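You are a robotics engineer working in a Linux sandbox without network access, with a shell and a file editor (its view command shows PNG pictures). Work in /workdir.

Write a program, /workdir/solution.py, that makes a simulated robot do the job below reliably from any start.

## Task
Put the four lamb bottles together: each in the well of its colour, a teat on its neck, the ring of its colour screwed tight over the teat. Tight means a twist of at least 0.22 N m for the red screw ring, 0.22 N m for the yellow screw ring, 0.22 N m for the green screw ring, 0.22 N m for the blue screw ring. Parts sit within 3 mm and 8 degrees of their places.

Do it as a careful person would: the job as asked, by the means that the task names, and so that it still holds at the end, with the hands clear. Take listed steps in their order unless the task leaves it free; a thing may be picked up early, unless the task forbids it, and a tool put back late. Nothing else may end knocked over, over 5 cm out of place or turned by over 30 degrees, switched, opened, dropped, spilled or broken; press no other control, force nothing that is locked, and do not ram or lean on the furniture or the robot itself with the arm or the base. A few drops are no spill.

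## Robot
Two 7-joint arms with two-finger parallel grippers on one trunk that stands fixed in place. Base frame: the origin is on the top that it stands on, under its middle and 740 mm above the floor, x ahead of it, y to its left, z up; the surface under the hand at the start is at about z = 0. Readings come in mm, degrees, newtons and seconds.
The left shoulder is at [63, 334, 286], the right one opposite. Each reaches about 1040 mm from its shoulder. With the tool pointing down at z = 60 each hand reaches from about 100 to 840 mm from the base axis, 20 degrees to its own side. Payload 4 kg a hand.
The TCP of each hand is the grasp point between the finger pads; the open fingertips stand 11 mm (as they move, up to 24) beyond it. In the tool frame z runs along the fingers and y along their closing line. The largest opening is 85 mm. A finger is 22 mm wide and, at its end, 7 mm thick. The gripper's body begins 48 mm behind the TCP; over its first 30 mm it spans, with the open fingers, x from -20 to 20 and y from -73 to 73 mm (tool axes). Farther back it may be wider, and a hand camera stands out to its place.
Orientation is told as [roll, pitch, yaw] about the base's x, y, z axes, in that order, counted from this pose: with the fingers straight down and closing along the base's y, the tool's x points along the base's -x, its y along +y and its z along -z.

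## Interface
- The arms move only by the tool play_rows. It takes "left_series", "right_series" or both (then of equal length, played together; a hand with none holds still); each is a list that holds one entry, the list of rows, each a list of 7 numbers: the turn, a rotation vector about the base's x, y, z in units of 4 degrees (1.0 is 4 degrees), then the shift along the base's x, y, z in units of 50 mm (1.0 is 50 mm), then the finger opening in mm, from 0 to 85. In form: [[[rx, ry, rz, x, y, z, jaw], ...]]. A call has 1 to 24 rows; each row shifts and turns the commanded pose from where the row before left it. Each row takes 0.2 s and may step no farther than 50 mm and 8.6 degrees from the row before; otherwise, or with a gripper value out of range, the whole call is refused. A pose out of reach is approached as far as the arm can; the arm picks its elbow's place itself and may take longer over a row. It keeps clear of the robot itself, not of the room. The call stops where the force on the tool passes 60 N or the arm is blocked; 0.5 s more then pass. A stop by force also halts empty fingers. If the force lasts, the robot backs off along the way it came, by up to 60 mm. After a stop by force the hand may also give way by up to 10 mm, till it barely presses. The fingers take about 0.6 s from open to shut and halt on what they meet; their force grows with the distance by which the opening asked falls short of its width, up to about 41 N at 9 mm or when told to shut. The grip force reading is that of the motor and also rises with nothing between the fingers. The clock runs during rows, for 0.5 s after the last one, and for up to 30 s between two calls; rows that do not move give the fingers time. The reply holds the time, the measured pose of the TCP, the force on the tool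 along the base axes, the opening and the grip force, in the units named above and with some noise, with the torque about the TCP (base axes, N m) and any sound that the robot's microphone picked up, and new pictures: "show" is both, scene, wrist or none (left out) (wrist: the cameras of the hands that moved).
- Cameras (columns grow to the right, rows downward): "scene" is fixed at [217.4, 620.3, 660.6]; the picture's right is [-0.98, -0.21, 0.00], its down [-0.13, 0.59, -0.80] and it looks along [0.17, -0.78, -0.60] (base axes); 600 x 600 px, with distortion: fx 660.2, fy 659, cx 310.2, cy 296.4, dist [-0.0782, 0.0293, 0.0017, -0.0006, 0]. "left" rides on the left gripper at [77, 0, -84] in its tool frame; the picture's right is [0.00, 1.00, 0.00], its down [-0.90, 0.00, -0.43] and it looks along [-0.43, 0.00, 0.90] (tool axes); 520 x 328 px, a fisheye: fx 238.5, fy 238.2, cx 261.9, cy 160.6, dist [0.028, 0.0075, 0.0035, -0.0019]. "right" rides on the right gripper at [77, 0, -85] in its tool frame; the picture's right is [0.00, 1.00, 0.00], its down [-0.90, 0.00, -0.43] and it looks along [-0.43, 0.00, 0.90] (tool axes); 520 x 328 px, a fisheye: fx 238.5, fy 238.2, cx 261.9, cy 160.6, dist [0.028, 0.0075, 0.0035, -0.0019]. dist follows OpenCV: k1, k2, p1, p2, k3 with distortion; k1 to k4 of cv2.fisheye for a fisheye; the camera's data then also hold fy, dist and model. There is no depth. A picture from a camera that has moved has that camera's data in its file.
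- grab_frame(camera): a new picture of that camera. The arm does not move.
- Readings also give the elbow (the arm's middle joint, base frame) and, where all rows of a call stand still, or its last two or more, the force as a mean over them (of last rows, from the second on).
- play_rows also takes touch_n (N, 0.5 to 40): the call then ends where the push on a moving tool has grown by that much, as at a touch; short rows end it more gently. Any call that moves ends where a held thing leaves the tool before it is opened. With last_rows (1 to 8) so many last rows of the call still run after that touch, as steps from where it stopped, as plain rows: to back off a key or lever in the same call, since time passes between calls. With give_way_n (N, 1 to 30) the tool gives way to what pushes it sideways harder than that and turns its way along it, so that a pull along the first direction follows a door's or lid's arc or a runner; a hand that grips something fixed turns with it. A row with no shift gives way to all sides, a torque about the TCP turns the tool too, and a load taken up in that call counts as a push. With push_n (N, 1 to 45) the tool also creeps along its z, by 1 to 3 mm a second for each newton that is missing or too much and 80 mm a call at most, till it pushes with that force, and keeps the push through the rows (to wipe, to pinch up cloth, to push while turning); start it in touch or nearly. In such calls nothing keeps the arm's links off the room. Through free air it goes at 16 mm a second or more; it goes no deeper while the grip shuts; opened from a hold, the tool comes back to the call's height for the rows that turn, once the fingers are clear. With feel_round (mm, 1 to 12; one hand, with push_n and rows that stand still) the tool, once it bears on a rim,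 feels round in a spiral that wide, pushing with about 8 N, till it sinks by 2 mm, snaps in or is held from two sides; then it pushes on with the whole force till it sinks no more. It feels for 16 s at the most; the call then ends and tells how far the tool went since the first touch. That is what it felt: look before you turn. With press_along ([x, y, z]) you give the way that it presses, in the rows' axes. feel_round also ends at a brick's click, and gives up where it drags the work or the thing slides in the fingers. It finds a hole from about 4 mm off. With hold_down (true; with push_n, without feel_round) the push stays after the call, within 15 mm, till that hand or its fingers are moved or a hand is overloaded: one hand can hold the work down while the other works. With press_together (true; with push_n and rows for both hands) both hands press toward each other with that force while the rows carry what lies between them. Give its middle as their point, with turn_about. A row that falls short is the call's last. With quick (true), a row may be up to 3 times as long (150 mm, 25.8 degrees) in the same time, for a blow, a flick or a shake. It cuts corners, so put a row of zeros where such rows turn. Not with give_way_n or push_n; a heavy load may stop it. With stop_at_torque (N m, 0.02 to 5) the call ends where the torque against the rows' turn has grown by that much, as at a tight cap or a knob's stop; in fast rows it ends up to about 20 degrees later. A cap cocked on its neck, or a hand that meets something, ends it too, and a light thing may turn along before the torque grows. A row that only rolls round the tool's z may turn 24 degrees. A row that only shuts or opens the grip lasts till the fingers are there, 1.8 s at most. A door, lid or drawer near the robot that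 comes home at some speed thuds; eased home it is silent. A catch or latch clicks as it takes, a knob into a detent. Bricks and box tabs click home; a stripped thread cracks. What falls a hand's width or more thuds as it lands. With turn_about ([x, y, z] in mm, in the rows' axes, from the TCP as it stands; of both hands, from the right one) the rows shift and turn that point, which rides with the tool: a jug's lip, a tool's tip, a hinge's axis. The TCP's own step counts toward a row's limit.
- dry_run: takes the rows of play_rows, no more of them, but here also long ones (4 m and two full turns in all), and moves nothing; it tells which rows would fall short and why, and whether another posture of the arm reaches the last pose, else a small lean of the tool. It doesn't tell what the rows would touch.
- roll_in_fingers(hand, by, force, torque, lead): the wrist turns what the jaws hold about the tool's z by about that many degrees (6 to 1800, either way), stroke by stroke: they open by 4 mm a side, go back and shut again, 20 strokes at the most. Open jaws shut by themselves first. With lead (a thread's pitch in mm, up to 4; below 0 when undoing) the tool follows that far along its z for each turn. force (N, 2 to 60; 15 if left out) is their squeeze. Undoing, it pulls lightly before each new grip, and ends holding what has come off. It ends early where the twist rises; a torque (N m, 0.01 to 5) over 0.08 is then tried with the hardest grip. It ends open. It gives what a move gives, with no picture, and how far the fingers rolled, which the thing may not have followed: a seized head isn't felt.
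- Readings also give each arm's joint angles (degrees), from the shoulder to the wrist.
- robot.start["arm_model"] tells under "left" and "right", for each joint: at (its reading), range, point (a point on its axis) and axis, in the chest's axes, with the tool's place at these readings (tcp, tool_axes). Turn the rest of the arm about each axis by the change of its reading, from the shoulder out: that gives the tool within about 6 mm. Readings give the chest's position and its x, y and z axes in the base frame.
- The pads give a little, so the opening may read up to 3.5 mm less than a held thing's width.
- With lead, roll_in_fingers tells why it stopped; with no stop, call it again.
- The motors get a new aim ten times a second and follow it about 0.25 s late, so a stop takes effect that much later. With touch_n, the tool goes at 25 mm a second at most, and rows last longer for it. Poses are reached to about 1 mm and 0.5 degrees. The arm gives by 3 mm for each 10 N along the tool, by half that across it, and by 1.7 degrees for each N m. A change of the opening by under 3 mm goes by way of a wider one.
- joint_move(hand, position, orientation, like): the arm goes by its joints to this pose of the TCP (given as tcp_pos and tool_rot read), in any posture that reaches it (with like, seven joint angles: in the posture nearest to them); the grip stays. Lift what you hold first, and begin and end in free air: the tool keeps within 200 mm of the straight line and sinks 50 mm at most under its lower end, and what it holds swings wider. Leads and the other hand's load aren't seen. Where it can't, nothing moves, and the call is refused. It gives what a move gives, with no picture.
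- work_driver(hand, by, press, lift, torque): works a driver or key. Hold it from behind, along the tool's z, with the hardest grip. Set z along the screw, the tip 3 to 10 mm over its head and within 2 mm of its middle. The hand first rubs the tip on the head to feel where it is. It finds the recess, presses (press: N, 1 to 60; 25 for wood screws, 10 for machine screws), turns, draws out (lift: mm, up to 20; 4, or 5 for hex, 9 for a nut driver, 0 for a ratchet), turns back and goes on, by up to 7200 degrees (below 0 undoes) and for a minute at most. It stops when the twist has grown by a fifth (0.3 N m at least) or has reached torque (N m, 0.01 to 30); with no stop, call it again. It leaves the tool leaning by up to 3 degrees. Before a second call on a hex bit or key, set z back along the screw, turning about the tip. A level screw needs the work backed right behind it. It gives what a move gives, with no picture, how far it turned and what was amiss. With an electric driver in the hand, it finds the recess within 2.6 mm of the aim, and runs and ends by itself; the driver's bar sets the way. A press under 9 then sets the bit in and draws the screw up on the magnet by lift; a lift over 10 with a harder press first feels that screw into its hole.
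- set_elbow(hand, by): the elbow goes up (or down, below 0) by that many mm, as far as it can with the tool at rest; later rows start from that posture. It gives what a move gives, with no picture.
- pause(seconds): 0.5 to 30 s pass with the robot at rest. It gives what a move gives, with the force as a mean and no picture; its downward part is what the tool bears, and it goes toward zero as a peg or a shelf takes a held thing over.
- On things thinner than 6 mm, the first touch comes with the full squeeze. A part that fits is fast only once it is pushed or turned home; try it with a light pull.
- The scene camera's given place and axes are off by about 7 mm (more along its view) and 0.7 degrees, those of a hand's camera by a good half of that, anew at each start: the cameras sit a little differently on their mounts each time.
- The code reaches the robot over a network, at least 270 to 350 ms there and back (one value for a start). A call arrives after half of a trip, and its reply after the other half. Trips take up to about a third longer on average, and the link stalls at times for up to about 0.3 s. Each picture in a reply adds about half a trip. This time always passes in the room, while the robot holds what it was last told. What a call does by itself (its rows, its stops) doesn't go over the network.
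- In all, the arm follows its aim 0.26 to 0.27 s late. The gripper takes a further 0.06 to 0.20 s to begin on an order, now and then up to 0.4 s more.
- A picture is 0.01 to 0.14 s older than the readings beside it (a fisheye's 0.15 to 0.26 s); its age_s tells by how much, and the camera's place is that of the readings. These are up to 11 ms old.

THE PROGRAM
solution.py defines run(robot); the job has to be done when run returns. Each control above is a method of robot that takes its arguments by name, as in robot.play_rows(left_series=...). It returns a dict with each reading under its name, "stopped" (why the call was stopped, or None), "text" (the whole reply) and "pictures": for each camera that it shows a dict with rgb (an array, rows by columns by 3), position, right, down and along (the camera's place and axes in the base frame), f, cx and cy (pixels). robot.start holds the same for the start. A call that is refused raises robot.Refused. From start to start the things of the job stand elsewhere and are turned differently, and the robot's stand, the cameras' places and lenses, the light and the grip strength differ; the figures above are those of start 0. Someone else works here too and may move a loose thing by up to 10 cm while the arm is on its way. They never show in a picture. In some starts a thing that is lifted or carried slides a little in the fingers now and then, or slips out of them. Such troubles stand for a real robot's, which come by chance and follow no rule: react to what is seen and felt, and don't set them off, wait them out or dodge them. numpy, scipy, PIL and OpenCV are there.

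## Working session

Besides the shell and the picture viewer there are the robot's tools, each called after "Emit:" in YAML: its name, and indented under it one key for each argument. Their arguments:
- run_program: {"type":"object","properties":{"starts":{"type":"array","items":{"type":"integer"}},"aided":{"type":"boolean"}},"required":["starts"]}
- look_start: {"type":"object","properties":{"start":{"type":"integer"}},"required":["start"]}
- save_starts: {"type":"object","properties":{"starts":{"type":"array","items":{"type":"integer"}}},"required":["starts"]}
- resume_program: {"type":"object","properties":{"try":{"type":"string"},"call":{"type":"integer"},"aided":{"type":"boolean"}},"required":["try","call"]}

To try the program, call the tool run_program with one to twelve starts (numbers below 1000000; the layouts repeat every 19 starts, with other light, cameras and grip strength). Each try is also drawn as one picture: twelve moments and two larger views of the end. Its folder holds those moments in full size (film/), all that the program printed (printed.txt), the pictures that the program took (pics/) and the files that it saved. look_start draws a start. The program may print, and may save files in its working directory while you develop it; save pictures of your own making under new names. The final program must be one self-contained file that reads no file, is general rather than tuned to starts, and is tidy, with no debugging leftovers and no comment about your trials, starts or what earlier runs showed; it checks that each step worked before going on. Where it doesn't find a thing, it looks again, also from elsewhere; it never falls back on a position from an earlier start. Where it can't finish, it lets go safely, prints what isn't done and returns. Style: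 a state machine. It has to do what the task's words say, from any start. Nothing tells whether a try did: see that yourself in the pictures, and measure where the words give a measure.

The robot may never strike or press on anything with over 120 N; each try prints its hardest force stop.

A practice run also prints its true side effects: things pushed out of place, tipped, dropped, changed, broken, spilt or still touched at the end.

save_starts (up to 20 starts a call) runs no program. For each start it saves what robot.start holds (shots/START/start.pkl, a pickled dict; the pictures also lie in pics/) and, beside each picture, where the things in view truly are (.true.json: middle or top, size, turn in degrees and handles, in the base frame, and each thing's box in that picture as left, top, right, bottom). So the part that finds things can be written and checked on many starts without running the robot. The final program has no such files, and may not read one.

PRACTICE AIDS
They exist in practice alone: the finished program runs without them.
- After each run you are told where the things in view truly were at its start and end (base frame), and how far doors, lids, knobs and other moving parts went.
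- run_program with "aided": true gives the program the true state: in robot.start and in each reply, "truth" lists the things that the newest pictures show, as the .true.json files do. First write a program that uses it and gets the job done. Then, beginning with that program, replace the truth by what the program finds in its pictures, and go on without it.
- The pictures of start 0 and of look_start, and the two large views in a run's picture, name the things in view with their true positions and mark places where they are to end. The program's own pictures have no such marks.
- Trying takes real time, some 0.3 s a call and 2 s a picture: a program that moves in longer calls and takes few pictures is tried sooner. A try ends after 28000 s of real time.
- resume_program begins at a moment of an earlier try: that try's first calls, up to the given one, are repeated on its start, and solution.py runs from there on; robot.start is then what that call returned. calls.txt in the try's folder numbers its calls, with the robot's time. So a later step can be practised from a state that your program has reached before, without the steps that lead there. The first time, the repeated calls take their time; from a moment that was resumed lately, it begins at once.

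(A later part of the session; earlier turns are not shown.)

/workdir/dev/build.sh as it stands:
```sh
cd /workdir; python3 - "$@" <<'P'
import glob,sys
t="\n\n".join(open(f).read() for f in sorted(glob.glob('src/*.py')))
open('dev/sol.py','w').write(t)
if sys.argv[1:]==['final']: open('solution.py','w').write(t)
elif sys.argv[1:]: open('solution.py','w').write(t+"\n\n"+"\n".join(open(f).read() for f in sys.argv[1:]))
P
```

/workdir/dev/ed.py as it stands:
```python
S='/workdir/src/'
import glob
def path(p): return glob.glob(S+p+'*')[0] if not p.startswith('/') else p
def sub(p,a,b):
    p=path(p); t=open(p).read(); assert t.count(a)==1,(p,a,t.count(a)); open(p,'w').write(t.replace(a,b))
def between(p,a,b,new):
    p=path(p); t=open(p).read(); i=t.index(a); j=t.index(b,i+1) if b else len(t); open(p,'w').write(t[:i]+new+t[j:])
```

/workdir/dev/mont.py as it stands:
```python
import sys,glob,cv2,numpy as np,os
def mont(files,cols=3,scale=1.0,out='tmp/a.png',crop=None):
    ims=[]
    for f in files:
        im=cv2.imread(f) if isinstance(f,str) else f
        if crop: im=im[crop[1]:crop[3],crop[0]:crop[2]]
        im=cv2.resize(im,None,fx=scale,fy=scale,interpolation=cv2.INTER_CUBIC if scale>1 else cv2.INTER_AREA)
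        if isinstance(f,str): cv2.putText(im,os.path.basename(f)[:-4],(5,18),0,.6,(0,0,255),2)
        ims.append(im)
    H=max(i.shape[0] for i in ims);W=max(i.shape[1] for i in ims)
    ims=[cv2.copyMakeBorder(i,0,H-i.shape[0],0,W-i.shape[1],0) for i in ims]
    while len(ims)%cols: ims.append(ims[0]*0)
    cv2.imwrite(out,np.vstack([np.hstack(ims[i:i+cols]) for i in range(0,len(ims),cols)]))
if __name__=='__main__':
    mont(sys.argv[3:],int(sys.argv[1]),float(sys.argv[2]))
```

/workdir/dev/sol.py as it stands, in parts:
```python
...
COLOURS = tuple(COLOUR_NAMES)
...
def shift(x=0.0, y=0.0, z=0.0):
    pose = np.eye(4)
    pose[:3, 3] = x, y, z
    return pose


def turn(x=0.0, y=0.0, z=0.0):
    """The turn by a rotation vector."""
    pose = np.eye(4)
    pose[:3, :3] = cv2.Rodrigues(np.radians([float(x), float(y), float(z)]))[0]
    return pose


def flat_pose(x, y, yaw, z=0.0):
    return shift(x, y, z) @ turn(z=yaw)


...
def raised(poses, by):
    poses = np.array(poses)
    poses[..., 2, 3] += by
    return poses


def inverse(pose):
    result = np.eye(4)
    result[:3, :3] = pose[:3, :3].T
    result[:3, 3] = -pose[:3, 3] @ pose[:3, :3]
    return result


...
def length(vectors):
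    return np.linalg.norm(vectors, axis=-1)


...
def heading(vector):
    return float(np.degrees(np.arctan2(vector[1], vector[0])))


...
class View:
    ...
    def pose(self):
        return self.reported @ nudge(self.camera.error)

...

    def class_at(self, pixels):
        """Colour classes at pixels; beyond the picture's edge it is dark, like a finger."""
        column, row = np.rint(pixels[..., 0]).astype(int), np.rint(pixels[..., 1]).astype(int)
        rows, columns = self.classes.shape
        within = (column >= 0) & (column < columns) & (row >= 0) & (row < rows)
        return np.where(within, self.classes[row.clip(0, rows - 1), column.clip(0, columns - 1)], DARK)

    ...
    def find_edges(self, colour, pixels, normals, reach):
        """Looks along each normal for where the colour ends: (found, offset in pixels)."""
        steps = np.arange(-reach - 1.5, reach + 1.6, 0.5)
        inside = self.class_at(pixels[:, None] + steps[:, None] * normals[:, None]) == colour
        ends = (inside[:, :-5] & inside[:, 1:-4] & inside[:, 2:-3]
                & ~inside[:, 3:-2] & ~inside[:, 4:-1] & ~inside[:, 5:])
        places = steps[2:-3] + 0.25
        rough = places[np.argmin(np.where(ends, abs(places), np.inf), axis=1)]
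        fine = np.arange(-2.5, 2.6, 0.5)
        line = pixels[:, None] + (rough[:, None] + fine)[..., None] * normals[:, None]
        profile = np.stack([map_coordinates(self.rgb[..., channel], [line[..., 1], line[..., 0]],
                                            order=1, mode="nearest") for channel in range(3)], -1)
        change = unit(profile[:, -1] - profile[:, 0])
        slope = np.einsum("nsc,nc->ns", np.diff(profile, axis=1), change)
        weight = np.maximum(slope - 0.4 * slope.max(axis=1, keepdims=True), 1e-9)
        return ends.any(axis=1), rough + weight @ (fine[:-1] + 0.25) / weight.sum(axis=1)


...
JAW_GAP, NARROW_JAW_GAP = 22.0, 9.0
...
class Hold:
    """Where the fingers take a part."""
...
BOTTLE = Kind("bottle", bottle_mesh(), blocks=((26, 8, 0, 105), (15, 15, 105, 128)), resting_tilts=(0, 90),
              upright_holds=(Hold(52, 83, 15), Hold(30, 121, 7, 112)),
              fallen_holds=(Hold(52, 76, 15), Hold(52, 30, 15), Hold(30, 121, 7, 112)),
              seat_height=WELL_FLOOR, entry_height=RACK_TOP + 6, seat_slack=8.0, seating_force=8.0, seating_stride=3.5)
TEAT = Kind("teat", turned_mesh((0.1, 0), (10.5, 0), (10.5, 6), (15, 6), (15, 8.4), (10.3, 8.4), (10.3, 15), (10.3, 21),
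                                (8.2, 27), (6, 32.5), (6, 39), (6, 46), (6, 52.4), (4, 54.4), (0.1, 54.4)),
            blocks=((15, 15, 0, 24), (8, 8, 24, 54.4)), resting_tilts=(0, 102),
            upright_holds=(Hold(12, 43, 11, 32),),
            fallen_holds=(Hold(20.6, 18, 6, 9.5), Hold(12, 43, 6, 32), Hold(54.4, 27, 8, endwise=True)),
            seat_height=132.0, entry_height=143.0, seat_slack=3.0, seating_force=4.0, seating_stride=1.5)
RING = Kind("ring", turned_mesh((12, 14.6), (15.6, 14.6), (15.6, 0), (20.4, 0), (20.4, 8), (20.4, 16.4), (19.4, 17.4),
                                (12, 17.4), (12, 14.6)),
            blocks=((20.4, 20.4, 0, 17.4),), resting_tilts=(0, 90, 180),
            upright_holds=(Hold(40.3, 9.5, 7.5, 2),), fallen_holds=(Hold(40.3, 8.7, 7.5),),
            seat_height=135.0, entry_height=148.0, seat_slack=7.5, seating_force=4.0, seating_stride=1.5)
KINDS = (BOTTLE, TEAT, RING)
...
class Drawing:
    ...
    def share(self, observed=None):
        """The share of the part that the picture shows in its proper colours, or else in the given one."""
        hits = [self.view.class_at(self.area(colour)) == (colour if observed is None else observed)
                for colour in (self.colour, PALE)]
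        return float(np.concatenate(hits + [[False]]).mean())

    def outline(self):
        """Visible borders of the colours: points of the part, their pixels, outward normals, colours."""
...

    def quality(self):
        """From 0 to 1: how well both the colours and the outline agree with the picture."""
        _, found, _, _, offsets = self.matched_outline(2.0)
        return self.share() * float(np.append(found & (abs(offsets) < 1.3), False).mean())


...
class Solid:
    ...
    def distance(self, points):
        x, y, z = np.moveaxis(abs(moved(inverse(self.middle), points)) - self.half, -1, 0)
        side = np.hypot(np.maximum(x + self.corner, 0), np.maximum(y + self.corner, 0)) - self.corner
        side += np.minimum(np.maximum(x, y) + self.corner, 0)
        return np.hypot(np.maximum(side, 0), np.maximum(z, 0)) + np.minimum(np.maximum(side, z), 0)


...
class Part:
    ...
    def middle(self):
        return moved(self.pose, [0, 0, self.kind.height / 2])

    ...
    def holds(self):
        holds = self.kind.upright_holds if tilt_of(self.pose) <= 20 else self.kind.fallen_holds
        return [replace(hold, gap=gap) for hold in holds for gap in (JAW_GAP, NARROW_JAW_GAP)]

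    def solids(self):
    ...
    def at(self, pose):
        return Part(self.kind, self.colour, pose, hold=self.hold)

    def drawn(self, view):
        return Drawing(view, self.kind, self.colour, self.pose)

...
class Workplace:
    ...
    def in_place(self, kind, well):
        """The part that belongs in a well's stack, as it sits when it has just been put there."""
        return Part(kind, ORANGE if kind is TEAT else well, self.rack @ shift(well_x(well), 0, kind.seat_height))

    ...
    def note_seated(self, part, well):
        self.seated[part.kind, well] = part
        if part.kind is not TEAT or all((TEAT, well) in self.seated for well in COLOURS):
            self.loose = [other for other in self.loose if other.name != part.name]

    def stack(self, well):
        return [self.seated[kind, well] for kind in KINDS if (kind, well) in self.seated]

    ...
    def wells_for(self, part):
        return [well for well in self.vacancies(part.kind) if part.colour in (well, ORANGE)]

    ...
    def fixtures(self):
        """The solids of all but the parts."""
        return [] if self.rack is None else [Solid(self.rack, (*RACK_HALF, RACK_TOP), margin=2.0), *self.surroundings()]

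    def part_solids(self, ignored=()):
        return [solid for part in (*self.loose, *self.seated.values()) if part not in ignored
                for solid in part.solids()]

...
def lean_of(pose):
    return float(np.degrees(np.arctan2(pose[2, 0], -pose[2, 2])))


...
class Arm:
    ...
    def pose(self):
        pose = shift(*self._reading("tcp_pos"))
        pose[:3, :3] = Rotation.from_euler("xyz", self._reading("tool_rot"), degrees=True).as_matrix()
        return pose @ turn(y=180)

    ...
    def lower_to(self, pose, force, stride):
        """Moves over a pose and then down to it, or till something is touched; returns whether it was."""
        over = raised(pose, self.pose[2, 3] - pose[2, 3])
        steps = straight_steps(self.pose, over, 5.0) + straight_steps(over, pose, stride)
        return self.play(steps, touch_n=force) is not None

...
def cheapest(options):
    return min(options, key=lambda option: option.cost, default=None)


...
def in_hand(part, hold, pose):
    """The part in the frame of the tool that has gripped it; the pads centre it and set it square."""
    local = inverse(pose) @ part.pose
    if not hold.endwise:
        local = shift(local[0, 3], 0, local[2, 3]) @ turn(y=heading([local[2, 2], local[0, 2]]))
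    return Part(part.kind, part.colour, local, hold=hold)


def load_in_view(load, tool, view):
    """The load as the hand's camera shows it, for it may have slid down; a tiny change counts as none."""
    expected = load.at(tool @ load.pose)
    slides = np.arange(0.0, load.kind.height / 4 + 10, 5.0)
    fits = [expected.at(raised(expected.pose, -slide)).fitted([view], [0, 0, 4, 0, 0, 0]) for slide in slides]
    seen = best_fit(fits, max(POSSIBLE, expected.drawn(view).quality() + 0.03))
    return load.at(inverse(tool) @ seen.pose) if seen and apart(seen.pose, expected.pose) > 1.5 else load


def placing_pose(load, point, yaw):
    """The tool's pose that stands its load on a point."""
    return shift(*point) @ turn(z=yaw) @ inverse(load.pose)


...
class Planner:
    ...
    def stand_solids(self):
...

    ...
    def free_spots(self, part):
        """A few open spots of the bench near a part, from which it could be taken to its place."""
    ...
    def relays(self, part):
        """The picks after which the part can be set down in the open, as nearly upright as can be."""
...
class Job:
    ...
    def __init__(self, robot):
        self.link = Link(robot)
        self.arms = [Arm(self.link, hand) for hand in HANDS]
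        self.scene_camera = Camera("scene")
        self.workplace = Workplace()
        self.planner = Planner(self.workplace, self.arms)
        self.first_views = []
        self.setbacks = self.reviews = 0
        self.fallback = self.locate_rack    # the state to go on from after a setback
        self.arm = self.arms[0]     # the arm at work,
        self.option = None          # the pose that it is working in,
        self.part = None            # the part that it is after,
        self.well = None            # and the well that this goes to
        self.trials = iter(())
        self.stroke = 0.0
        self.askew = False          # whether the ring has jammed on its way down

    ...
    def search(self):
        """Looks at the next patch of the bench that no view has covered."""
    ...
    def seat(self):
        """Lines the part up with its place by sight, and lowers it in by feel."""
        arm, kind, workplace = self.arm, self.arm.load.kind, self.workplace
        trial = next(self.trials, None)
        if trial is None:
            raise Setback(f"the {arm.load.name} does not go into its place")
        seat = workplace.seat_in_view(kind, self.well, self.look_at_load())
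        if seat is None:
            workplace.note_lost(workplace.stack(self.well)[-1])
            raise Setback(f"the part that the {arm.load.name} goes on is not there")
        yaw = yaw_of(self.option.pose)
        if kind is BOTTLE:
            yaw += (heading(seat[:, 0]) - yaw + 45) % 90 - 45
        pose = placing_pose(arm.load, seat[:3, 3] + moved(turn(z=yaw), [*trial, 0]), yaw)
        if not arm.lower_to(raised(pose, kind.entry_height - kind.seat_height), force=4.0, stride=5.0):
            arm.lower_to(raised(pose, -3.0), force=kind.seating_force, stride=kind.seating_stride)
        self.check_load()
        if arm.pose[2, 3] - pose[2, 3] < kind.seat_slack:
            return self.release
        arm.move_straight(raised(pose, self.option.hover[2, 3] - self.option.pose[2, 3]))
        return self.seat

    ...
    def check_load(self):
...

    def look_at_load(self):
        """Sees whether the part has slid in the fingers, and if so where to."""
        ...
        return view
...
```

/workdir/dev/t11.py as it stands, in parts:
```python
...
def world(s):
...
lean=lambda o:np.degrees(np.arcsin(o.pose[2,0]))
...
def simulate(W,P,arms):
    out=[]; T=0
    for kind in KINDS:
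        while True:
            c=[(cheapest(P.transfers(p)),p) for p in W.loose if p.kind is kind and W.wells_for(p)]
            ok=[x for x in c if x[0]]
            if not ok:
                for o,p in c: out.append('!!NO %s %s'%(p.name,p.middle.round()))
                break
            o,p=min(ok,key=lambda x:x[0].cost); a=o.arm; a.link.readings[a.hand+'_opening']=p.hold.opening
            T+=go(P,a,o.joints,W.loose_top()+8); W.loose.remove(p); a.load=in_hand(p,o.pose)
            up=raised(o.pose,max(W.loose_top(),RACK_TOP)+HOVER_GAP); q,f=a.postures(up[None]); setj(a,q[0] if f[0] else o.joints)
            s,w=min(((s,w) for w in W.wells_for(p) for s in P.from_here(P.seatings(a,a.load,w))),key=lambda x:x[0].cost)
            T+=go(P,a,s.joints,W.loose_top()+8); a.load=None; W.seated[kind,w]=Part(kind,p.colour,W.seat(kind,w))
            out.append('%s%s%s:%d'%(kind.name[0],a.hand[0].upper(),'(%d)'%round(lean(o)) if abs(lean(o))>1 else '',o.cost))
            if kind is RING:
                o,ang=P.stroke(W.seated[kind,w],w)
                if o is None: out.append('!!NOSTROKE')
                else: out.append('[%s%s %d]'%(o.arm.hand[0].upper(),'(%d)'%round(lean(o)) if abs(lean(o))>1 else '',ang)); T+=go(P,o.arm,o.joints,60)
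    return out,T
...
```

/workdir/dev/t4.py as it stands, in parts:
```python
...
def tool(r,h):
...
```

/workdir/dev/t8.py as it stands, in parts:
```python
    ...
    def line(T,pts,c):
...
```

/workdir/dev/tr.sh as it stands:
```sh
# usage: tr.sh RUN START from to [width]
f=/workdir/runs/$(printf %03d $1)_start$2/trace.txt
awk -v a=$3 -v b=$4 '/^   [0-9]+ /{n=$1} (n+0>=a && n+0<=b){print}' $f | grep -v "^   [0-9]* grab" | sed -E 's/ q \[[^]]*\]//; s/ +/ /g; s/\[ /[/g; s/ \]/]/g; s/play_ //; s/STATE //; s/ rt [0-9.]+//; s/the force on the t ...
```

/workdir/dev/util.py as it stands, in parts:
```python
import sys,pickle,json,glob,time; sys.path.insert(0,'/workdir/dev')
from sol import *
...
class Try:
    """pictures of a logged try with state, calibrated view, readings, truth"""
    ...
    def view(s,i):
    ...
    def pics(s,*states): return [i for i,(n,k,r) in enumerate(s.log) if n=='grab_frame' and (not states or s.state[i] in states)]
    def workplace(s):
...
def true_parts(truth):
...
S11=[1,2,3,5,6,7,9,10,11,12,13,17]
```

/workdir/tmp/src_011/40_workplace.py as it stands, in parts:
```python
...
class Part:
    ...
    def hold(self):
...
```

View /workdir/tmp/a.png

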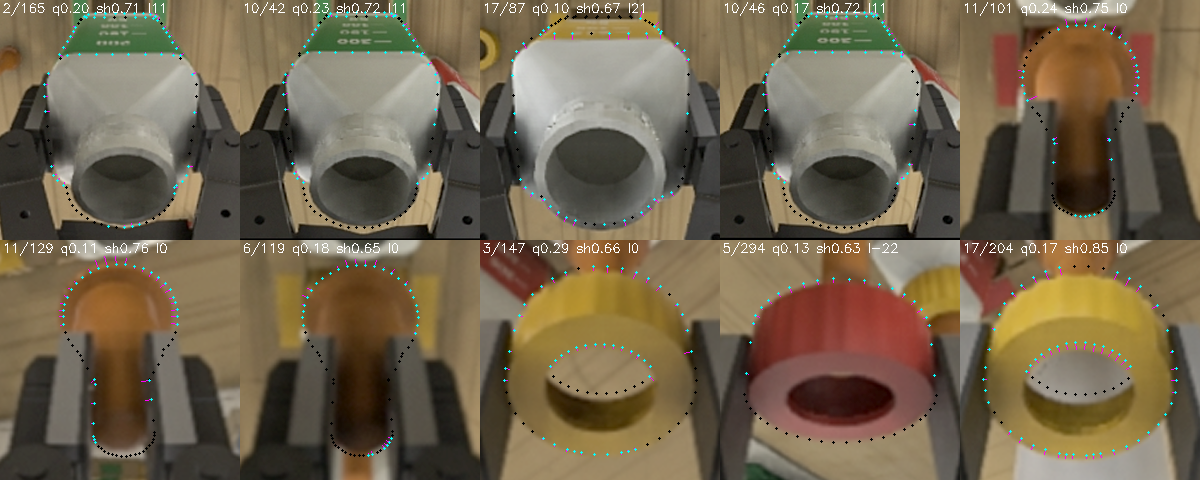

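```bash
cd /workdir && cat > dev/t16.py <<'EOF'
from util import *
from collections import defaultdict
D=defaultdict(list); C=[]
def samp(v,px): return np.stack([map_coordinates(v.rgb[...,c],[px[...,1],px[...,0]],order=1,mode='nearest') for c in range(3)],-1)
for s in S11:
    T=Try(11,s); W=T.workplace()
    for i in T.pics('seat'):
        v=T.view(i); kind=TEAT if v.opening<25 else RING if v.opening<45 else BOTTLE
        p=min([p for p in true_parts(v.truth) if p.kind is kind],key=lambda p:length(p.middle-v.tool[:3,3]))
        q=p.at(v.tool@in_hand(p,kind.upright_holds[0],v.tool).pose)
        R=kind.height/4+10; zs=np.arange(-int(R),int(R*.7),1.0); F=defaultdict(list)
        for z in zs:
            d=q.at(raised(q.pose,z)).drawn(v); pts,px,n,col=d.outline(); sh=d.share()
            for w in (1.5,2.5):
                a,b=samp(v,px-w*n),samp(v,px+w*n)
                g=length(a-b)/(length(a+b)/2+20); ins=v.class_at(px-w*n)==col; out=v.class_at(px+w*n)!=col
                for cap in (.15,.3):
                    c=np.minimum(g/cap,1); F['g',w,cap].append(c.mean()); F['gs',w,cap].append(c.mean()*sh); F['gi',w,cap].append((c*(1+ins)*(1+out)).mean()*sh)
                F['cls',w].append((ins&out).mean()*sh)
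        for k,f in F.items(): D[k].append((kind.name,zs[np.argmax(f)],s,i))
for k,v in D.items():
    print(k,[(n,dict(sorted(Counter(int(z) for kn,z,_,_ in v if kn==n and abs(z)>1).items()))) for n in KN])
EOF
time python3 dev/t16.py
```

```text
('g', 1.5, 0.15) [('bottle', {-4: 1, -3: 3, -2: 9, 2: 1, 3: 1}), ('teat', {-8: 1, -6: 1, -3: 1, -2: 16}), ('ring', {-2: 2, 2: 3})]
('gs', 1.5, 0.15) [('bottle', {-4: 1, -3: 4, -2: 8, 2: 1}), ('teat', {-10: 1, -8: 3, -7: 1, -3: 3, -2: 16}), ('ring', {-3: 1, -2: 1, 2: 2})]
('gi', 1.5, 0.15) [('bottle', {-4: 1, -3: 1, -2: 3, 2: 1}), ('teat', {-11: 1, -8: 1, -4: 1, -3: 1, -2: 15}), ('ring', {-3: 1, -2: 2, 2: 3})]
('g', 1.5, 0.3) [('bottle', {-3: 2, -2: 3, 2: 1}), ('teat', {-2: 10}), ('ring', {-2: 2, 2: 2})]
('gs', 1.5, 0.3) [('bottle', {-3: 3, -2: 4, 2: 1}), ('teat', {-11: 1, -2: 13}), ('ring', {-2: 2, 2: 2})]
('gi', 1.5, 0.3) [('bottle', {-4: 1, -3: 1, 2: 2}), ('teat', {-12: 1, -11: 1, -4: 1, -2: 13}), ('ring', {-3: 1, -2: 2, 2: 3})]
('cls', 1.5) [('bottle', {-3: 2, -2: 4, 2: 3, 3: 1}), ('teat', {-11: 1, -9: 1, -8: 1, -5: 1, -4: 1, -3: 3, -2: 11}), ('ring', {-3: 1, -2: 4, 2: 4})]
('g', 2.5, 0.15) [('bottle', {-9: 1, -8: 1, -7: 2, -3: 6, -2: 15, 3: 1}), ('teat', {-14: 1, -11: 1, -7: 2, -6: 2, -4: 4, -3: 12, -2: 13}), ('ring', {-4: 1, -3: 1, -2: 3, 2: 2})]
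('gs', 2.5, 0.15) [('bottle', {-7: 1, -4: 1, -3: 7, -2: 16, 2: 1}), ('teat', {-11: 1, -7: 3, -6: 3, -4: 5, -3: 13, -2: 12}), ('ring', {-3: 2, -2: 2, 2: 1})]
('gi', 2.5, 0.15) [('bottle', {-4: 2, -3: 2, -2: 10, 3: 1}), ('teat', {-14: 1, -10: 1, -9: 1, -8: 1, -7: 1, -5: 1, -4: 5, -3: 10, -2: 13}), ('ring', {-3: 1, -2: 1, 2: 1})]
('g', 2.5, 0.3) [('bottle', {-9: 1, -3: 2, -2: 15, 2: 1}), ('teat', {-11: 1, -3: 9, -2: 10}), ('ring', {-3: 1, -2: 2, 2: 3})]
('gs', 2.5, 0.3) [('bottle', {-3: 2, -2: 16, 2: 1}), ('teat', {-11: 2, -9: 2, -4: 3, -3: 9, -2: 15}), ('ring', {-3: 2, -2: 2, 2: 1})]
('gi', 2.5, 0.3) [('bottle', {-4: 1, -3: 2, -2: 8, 3: 1}), ('teat', {-11: 1, -10: 1, -9: 1, -4: 1, -3: 10, -2: 8}), ('ring', {-3: 1, -2: 1, 2: 1})]
('cls', 2.5) [('bottle', {-4: 2, -3: 4, -2: 5, 2: 1, 3: 1}), ('teat', {-16: 1, -10: 1, -9: 1, -8: 1, -5: 2, -4: 4, -3: 9, -2: 10}), ('ring', {-2: 2, 2: 2})]
real	0m14.818s
user	0m14.807s
sys	0m0.164s
```

```bash
cd /workdir && sed -i 's/for w in (1.5,2.5)/for w in (0.8,1.2)/; s/for cap in (.15,.3)/for cap in (.2,.3,.45,.7)/; s/; F\[.gs.,w,cap\].*$//; /F\[.cls/d' dev/t16.py && python3 dev/t16.py
```

```text
('g', 0.8, 0.2) [('bottle', {-3: 2, -2: 1, 2: 1}), ('teat', {-2: 3, 2: 1}), ('ring', {-2: 2, 2: 2})]
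('g', 0.8, 0.3) [('bottle', {-4: 1, -3: 1, -2: 1, 2: 1}), ('teat', {-2: 2}), ('ring', {-2: 2, 2: 1, 3: 2})]
('g', 0.8, 0.45) [('bottle', {-3: 2, -2: 3, 2: 4}), ('teat', {-2: 2}), ('ring', {-3: 1, -2: 1, 2: 7, 3: 1})]
('g', 0.8, 0.7) [('bottle', {-3: 2, -2: 4, 2: 2, 11: 1}), ('teat', {-2: 1}), ('ring', {-3: 1, 2: 10, 3: 2, 4: 1})]
('g', 1.2, 0.2) [('bottle', {-3: 3, -2: 4, 2: 1}), ('teat', {-2: 7, 2: 1}), ('ring', {-2: 2, 2: 2})]
('g', 1.2, 0.3) [('bottle', {-3: 3, -2: 1, 2: 1}), ('teat', {-2: 5}), ('ring', {-2: 2, 2: 2})]
('g', 1.2, 0.45) [('bottle', {-3: 2, -2: 1, 11: 1}), ('teat', {-2: 4}), ('ring', {-2: 2, 2: 2, 3: 1})]
('g', 1.2, 0.7) [('bottle', {-3: 2, -2: 2, 2: 1, 11: 1}), ('teat', {-2: 2}), ('ring', {-2: 2, 2: 8, 3: 1})]
```

```bash
cd /workdir && python3 - <<'EOF'
import sys; sys.path.insert(0,'/workdir/dev')
from ed import *
sub('10','''        profile = np.stack([map_coordinates(self.rgb[..., channel], [line[..., 1], line[..., 0]],
                                            order=1, mode="nearest") for channel in range(3)], -1)
''','''        profile = self.rgb_at(line)
''')
sub('10','''        line = pixels[:, None] + (rough[:, None] + fine)[..., None] * normals[:, None]
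        profile = self.rgb_at(line)
''','''        profile = self.rgb_at(pixels[:, None] + (rough[:, None] + fine)[..., None] * normals[:, None])
''')
sub('10','''    def class_at(self''','''    def rgb_at(self, pixels):
        return np.stack([map_coordinates(self.rgb[..., channel], [pixels[..., 1], pixels[..., 0]],
                                         order=1, mode="nearest") for channel in range(3)], -1)

    def class_at(self''')
sub('20','''    def quality(self):''','''    def contrast(self):
        """From 0 to 1: how much of the outline lies on edges of any sort. Unlike colours, that holds in deep shade."""
        _, pixels, normals, _ = self.outline()
        inside, outside = self.view.rgb_at(pixels - normals), self.view.rgb_at(pixels + normals)
        return float(np.append(8 * length(inside - outside) / (length(inside + outside) + 40), 0).clip(max=1).mean())

    def quality(self):''')
between('60','def load_in_view','def placing_pose','''def load_in_view(load, tool, view):
    """The load as the hand's camera shows it, for it may have slid up or down; a tiny change counts as none."""
    def contrast(rise):
        return load.at(raised(tool @ load.pose, rise)).drawn(view).contrast()

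    rise = max(np.arange(6.0, -load.kind.height / 4 - 10, -1.0), key=contrast)
    return load.at(inverse(tool) @ raised(tool @ load.pose, rise)) if abs(rise) > 2 else load


''')
sub('70','''        if not arm.lower_to(raised(pose, kind.entry_height - kind.seat_height), force=4.0, stride=5.0):
            arm.lower_to(raised(pose, -3.0), force=kind.seating_force, stride=kind.seating_stride)
        self.check_load()
        if arm.pose[2, 3] - pose[2, 3] < kind.seat_slack:
''','''        touched = (arm.lower_to(raised(pose, kind.entry_height - kind.seat_height), force=4.0, stride=5.0)
                   or arm.lower_to(raised(pose, -8.0), force=kind.seating_force, stride=kind.seating_stride))
        self.check_load()
        if touched and arm.pose[2, 3] - pose[2, 3] < kind.seat_slack:
''')
sub('70','''        arm = self.arm
        self.check_load()
        seatings''','''        arm = self.arm
        self.look_at_load()
        seatings''')
EOF
sh dev/build.sh; sh dev/tr.sh 11 9 100 135 200 | grep -v loose | head -50
```

```text
 seated blue bottle [266.3 -238. 10.] tilt 0 q 0.61 off [1.2 -0.9 0.] share 0.87
choose 
approach rubber teat [439.3 -356.9 -0.] tilt 0 q 0.92
 101 r t 268.4 [267.6 -237.5 166.6] [-0.2 -0.1 179.9] [-0.1 -0.1 -0.2] Mz 0.0 o 38.3 0.0 
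 102 joint r t 270.6 [439.3 -357.5 164.7] [0. 0. 135.1] [-1. -0.7 0.2] Mz -0.01 o 38.3 0.0 
grip rubber teat [439.5 -357.6 -0.] tilt 0 q 0.91
 104 r {'touch_n': 6.0} t 276.8 [438.3 -356. 56.5] [0.1 -0.1 135.] [0.4 -1. -0.6] Mz -0.01 o 38.3 0.1 
 105 r t 278.5 [438.4 -356. 56.7] [0.1 0. 135.] [0.9 -0.6 0.3] Mz 0.04 o 12.4 28.4 
 107 r t 281.4 [438.9 -357.6 202.3] [0.1 0. 135.] [0.1 0. -0.3] Mz 0.01 o 12.4 28.1 
 load [2.3 0. 56.7] slant -0.0 foot [440.5 -359.3 145.6]
carry 
 108 joint r t 283.7 [262. -236. 259.8] [-0.1 0. 150.1] [0.6 0.7 -1.] Mz -0.01 o 12.4 28.9 
seat 
 110 r {'touch_n': 4.0} t 287.9 [265.2 -236.3 198.9] [-0.1 0. 150.] [-0.2 0. -0.7] Mz -0.03 o 12.4 28.8 
 111 r {'touch_n': 4.0} t 290.9 [264.5 -237.8 188.8] [0.3 -0.1 150.] [0.1 1.3 0.1] Mz -0.02 o 12.4 29.0 { row 10 : TOUCH"}
 load [2.3 0. 56.7] slant -0.0 foot [266.3 -239.2 132.1]
release 
 112 r t 292.6 [264.6 -237.8 188.7] [0.3 -0.1 150.] [-0.2 -0.4 0.1] Mz 0.01 o 38.1 0.1 
 113 r t 293.8 [264.1 -238.1 223.6] [0.2 -0.1 150.] [-0.2 -0.2 0.5] Mz -0.01 o 38.1 0.1 
 seated rubber teat [265.6 -239.2 132.] tilt 0 q 0.89 off [0.6 -2.1 0.] share 0.91
choose 
approach rubber teat [183.5 -83.3 0.] tilt 0 q 0.86
 115 joint r t 298.2 [232.3 -214.1 237.4] [0.2 -0.2 -157.4] [-0.6 0.2 -0.1] Mz -0.04 o 38.1 0.1 
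 116 joint r t 305.7 [183.2 -83.3 164.3] [-0.1 -0.2 0.1] [0.4 0.1 -0.9] Mz -0.03 o 38.1 0.0 
grip rubber teat [182.4 -83.3 0.] tilt 0 q 0.79
 118 r {'touch_n': 6.0} t 311.8 [182.9 -83.6 57.1] [0.2 0.2 0.] [0.2 -0.8 -0.4] Mz -0.01 o 38.1 0.2 
 119 r t 313.4 [182.9 -83.6 57.3] [0.2 0.2 0.] [0.4 0.1 1.1] Mz 0.03 o 12.4 28.2 
 121 r t 316.3 [181.3 -84.5 200.9] [0.2 0.2 0.] [-0.2 0.9 -0.6] Mz -0.01 o 12.4 28.6 
 load [0.4 0. 57.3] slant 0.2 foot [180.7 -84.3 143.6]
carry 
 122 joint r t 318.1 [265.7 -61.4 259.3] [-0.1 0.2 -15.] [0.7 -0.1 -0.4] Mz 0.02 o 12.4 28.6 
seat 
 124 r {'touch_n': 4.0} t 322.1 [263.3 -61. 199.5] [-0.1 0.3 -15.] [0. -0.2 -0.1] Mz 0.0 o 12.4 28.7 
 125 r {'touch_n': 4.0} t 325.1 [264. -61.6 189.5] [0.3 0. -15.] [-0.2 -0.2 0.4] Mz 0.02 o 12.4 29.0 { row 10 : TOUCH"}
 load [0.4 0. 57.3] slant 0.2 foot [263.6 -61.2 132.2]
release 
 126 r t 326.8 [263.9 -61.6 189.4] [0.3 0. -15.] [0.2 -0.3 0.8] Mz -0.02 o 37.8 0.1 
 127 r t 328.1 [263. -62.7 223.8] [0.4 0. -15.] [0.5 0.5 -0.4] Mz -0.01 o 37.8 0.0 
 seated rubber teat [263.9 -61.1 132.] tilt 0 q 0.72 off [-0.5 0.1 0.] share 0.87
choose 
approach rubber teat [283.3 -348.5 -0.] tilt 0 q 0.92
 129 joint r t 332.8 [254.5 -245.4 269.4] [-4.5 -3.6 -97.7] [0.6 0. -1.3] Mz 0.01 o 37.8 0.1 
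 130 joint r t 336.6 [286. -349.3 165.6] [-0.1 -12.2 179.9] [-0.3 -0.2 -0.6] Mz -0.01 o 37.8 0.1 
grip rubber teat [283.2 -348.9 -0.] tilt 0 q 0.91
 132 r {'touch_n': 6.0} t 342.8 [286.1 -349.4 57.3] [0.3 -11.8 179.9] [0.2 -0.7 -0.1] Mz -0.02 o 37.8 0.1 
 133 r t 344.4 [286.2 -349.3 57.5] [0.3 -11.7 179.9] [0.7 -0.1 0.2] Mz 0.02 o 12.8 28.5 
 135 r t 347.3 [286.6 -348. 203.3] [0.3 -11.7 179.9] [0. -0.4 0.1] Mz -0.02 o 12.8 28.7 
 load [8.3 0. 57.] slant -11.7 foot [283.2 -348.3 145.8]
carry 
```

```bash
cd /workdir && python3 - <<'EOF'
import sys; sys.path.insert(0,'/workdir/dev')
from ed import *
T='/workdir/dev/t11.py'
sub(T,'=p.hold.opening','=o.hold.opening'); sub(T,'in_hand(p,o.pose)','in_hand(p,o.hold,o.pose)'); sub(T,'Part(kind,p.colour,W.seat(kind,w))','W.in_place(kind,w)')
sub(T,"out.append('!!NO %s %s'%(p.name,p.middle.round()))","out.append('!!NO %s %s relays %d'%(p.name,p.middle.round(),len(P.relays(p))))")
sub(T,"if abs(lean(o))>1 else '',o.cost))","if abs(lean(o))>1 else '',o.cost)+('' if o.hold==p.holds()[0] else '<h%d>'%p.holds().index(o.hold)))")
EOF
(python3 dev/t11.py 0 1 2 3 4 5 6 7 8 9 > tmp/o1.txt 2>&1 & python3 dev/t11.py 10 11 12 13 14 15 16 17 18 > tmp/o2.txt 2>&1; wait); cat tmp/o1.txt tmp/o2.txt | cut -c1-260
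```

```text
0 cpu 6 move 184 [-75.   0.] [-75.  -0.] bL:7 bL:5 bL:7 bL:8 tL:1 tR:13 tR(-12):20 tL(-22):38 rL:3 [L 150] rL:6 [L 150] rR:12 [R 150] rL(-12):28 [L 150]
1 cpu 5 move 146 [-75.   0.] [-75.  -0.] bL:6 bL:3 bL:5 bL:12 tL:2 tL:5 tL:9 tR:13 rR(12):13 [R 150] rL:15 [L 150] rL(12):12 [L 150] rL(22):31 [L 150]
2 cpu 4 move 146 [-75.  -0.] [-75.  -0.] bL:8 bL:5 bL(12):13 bR:24 tR:3 tR:4 tR:4 tR(-22):30 rR:7 [R 150] rR:7 [R 150] rR:7 [R 150] rR:13 [R 150]
3 cpu 4 move 148 [-75.   0.] [-75.  -0.] bR:6 bR:3 bR:4 bR:11 tR:3 tR:3 tR:4 tL:22 rR:12 [R 150] rR:8 [R 150] rR:8 [R 150] rR:9 [R 150]
4 cpu 6 move 126 [-75.   0.] [-75.  -0.] bL:6 bL:3 bL:5 bL:5 tL:2 tL:3 tL(-12):16 tR(-30):38 rR:3 [R 150] rR:5 [R 150] rR:3 [R 150] rR:13 [R 150]
5 cpu 4 move 145 [-60.  -0.] [-60.  -0.] bR:3 bR:5 bR:7 bR(12):18 tR:3 tR:4 tR:5 tR(-12):17 rR:3 [R 150] rR:4 [R 150] rL(-12):22 [R 150] rR(-22):31 [R 150]
6 cpu 5 move 172 [-75.   0.] [-75.  -0.] bL:6 bL:4 bR:19 bR:13 tR:5 tR:8 tL:15 tL(-12):18 rL:6 [L 150] rL:5 [L 150] rL:8 [L 150] rL:21 [L 150]
7 cpu 6 move 175 [-75.  -0.] [-75.  -0.] bL:6 bL:4 bL:4 bR(-12):35 tR:2 tR:3 tL:15 tR(-30):43 rR:3 [R 150] rL:14 [L 150] rL:5 [L 150] rL:8 [L 150]
8 cpu 6 move 175 [-75.  -0.] [-75.  -0.] bL:8 bL:8 bR(-12):31 bR:35<h2> tR:3 tR:3 tR:7 tL:16 rL:2 [L 150] rR:13 [R 150] rR(-12):16 [R 150] rL(-12):25 [L 150]
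9 cpu 5 move 185 [-75.  -0.] [-75.  -0.] bL:6 bL:2 bR:16 bL:28 tL:3 tL:11 tR:12 tR(-22):32 rR:3 [R 150] rR:5 [R 150] rL:13 [L 150] rL(12):21 [L 150]
10 cpu 6 move 173 [-75.   0.] [-75.  -0.] bL:11 bL(12):16 bR:22 bL:31 tL:5 tR:11 tR:6 tR(-22):29 rR:6 [R 150] rR:6 [R 150] rR:6 [R 150] rR(-12):20 [R 150]
11 cpu 5 move 151 [-75.  -0.] [-75.  -0.] bL:7 bL:5 bL:9 bR:20 tR:2 tR:3 tL:15 tL:3 rL:6 [L 150] rL:7 [L 150] rL(12):16 [L 150]
12 cpu 5 move 191 [-75.  -0.] [-75.  -0.] bL:8 bL(12):21 bR:25 bR(-22):32 tR:7 tR:7 tR:9 tR:16 rR:6 [R 150] rR:9 [R 150] rL:13 [L 150] rL(12):11 [R(-12) 150]
13 cpu 5 move 166 [-75.   0.] [-75.  -0.] bL:7 bL:5 bL(-12):15 bR:24 tR:4 tR:6 tL:16 tL(-12):12 rL:4 [L 150] rL:3 [L 150] rR:14 [R 150] rR(-22):26 [R 150]
14 cpu 3 move 121 [-75.  -0.] [ 0. 90.] bL:3 bL(12):15 bL(12):16 bL(12):18 tL:2 tL:2 tL:10 tL(-22):25 rL:5 [L 150] rL:6 [L 150] rL:2 [L 150] rL:9 [L 150]
15 cpu 5 move 155 [-75.  -0.] [-75.  -0.] bR:6 bR:5 bR:6 bR(12):22 tR:4 tR:8 tR(-12):23 tL(-12):28 rL:7 [L 150] rL:8 [L 150] rL:6 [L 150] rR:17 [R 150]
16 cpu 5 move 140 [-60.  -0.] [-60.  -0.] bR:3 bR:2 bR:6 bR:7 tR:2 tR:3 tR:4 tR(-30):32 rR:6 [R 150] rL:10 [L 150] rL(22):24 [R 150] rR(-30):35 [R 150]
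17 cpu 6 move 203 [-75.   0.] [-75.  -0.] bR:7 bL:10 bR:25 bL(22):37 tR:11 tR:3 tR:8 tR:12 rR:6 [R 150] rR:12 [R(-12) 150] rR(-12):16 [L 150] rR(-22):31 [R 150]
18 cpu 5 move 175 [-75.   0.] [-75.  -0.] bL:7 bL:4 bL:15 bR(22):43 tR:4 tR:4 tR:14 tL:12 rL:2 [L 150] rR:13 [R 150] rR:7 [R 150] rR(-22):25 [R 150]
```

```bash
cd /workdir && cat > dev/t17.py <<'EOF'
from t11 import *
rng=np.random.default_rng(int(sys.argv[1])); res=Counter(); worst=0
for s in map(int,sys.argv[2:]):
  for kind,tilt in ((BOTTLE,90),(BOTTLE,90),(TEAT,102),(RING,90),(RING,180)):
    W,P,arms=world(s)
    for k in KINDS[:KINDS.index(kind)]:
        for w in COLOURS: W.note_seated(W.in_place(k,w),w)
    mine=[p for p in W.loose if p.kind is kind]; rng.shuffle(mine); n=rng.integers(0,len(mine))
    for p in mine[:n]: w=W.wells_for(p)[0]; W.loose.remove(p); W.note_seated(W.in_place(kind,w),w)
    p=mine[n]; W.loose.remove(p); goal=W.in_place(kind,W.wells_for(p)[0]).middle
    while True:
        xy=(p.middle+(goal-p.middle)*rng.choice([0,0,rng.random(),1]))[:2]+rng.normal(0,45,2)
        q=p.at(flat_pose(*xy,rng.random()*360)@turn(y=tilt)@shift(z=-kind.height/2)); q=q.at(raised(q.pose,-q.bottom))
        if min(so.distance(q.points).min() for so in W.fixtures()+W.part_solids()+P.stand_solids())>0: break
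    W.loose.append(q); t=time.time(); o=cheapest(P.relays(q)); worst=max(worst,time.time()-t)
    res[kind.name,tilt,o is not None]+=1
    if o is None: print('NO',s,q.name,tilt,q.middle.round(),'axis',round(heading(q.pose[:,2])),'rack',W.rack[:2,3].round(),'gap',round(min(so.distance(q.points).min() for so in W.fixtures()+W.part_solids([q])+P.stand_solids())),'spots',len(P.free_spots(q)))
    else: res[kind.name,tilt,'lean>=30' if abs(lean_of(o.pose))>25 else 'small']+=1
print(sorted(res.items(),key=str),worst)
EOF
(python3 dev/t17.py 1 0 1 2 3 4 5 6 7 8 9 > tmp/o1.txt 2>&1 & python3 dev/t17.py 2 10 11 12 13 14 15 16 17 18 > tmp/o2.txt 2>&1; wait); cat tmp/o1.txt tmp/o2.txt | cut -c1-700
```

```text
NO 9 rubber teat 102 [189. -29.  11.] axis 77 rack [ 261. -110.] gap 12 spots 5
[(('bottle', 90, 'lean>=30'), 12), (('bottle', 90, 'small'), 8), (('bottle', 90, True), 20), (('ring', 180, 'lean>=30'), 9), (('ring', 180, 'small'), 1), (('ring', 180, True), 10), (('ring', 90, 'lean>=30'), 5), (('ring', 90, 'small'), 5), (('ring', 90, True), 10), (('teat', 102, 'lean>=30'), 7), (('teat', 102, 'small'), 2), (('teat', 102, False), 1), (('teat', 102, True), 9)] 2.1507925987243652
NO 11 yellow ring 90 [ 302. -107.   20.] axis -62 rack [215. -55.] gap 16 spots 5
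NO 14 blue ring 90 [444. 157.  20.] axis 32 rack [471. 375.] gap 5 spots 5
[(('bottle', 90, 'lean>=30'), 7), (('bottle', 90, 'small'), 11), (('bottle', 90, True), 18), (('ring', 180, 'lean>=30'), 9), (('ring', 180, True), 9), (('ring', 90, 'lean>=30'), 3), (('ring', 90, 'small'), 4), (('ring', 90, False), 2), (('ring', 90, True), 7), (('teat', 102, 'lean>=30'), 8), (('teat', 102, 'small'), 1), (('teat', 102, True), 9)] 2.8105080127716064
```

```bash
cd /workdir && python3 - <<'EOF'
import sys; sys.path.insert(0,'/workdir/dev')
from ed import *
sub('20','upright_holds=(Hold(40.3, 9.5, 7.5, 2),), fallen_holds=(Hold(40.3, 8.7, 7.5),),','upright_holds=(Hold(40.3, 9.5, 7.5, 2),),\n            fallen_holds=(Hold(40.3, 8.7, 7.5), Hold(17.4, 8.7, 4, endwise=True)),')
sub('40','''        return [replace(hold, gap=gap) for hold in holds for gap in (JAW_GAP, NARROW_JAW_GAP)]''','''        return [replace(hold, gap=gap) for hold in holds for gap in (JAW_GAP, NARROW_JAW_GAP)
                if self.tipped or not hold.endwise]''')
EOF
sh dev/build.sh dev/trace.py; rm -rf tmp/src_012; cp -r src tmp/src_012
```

```text
(no output)
```

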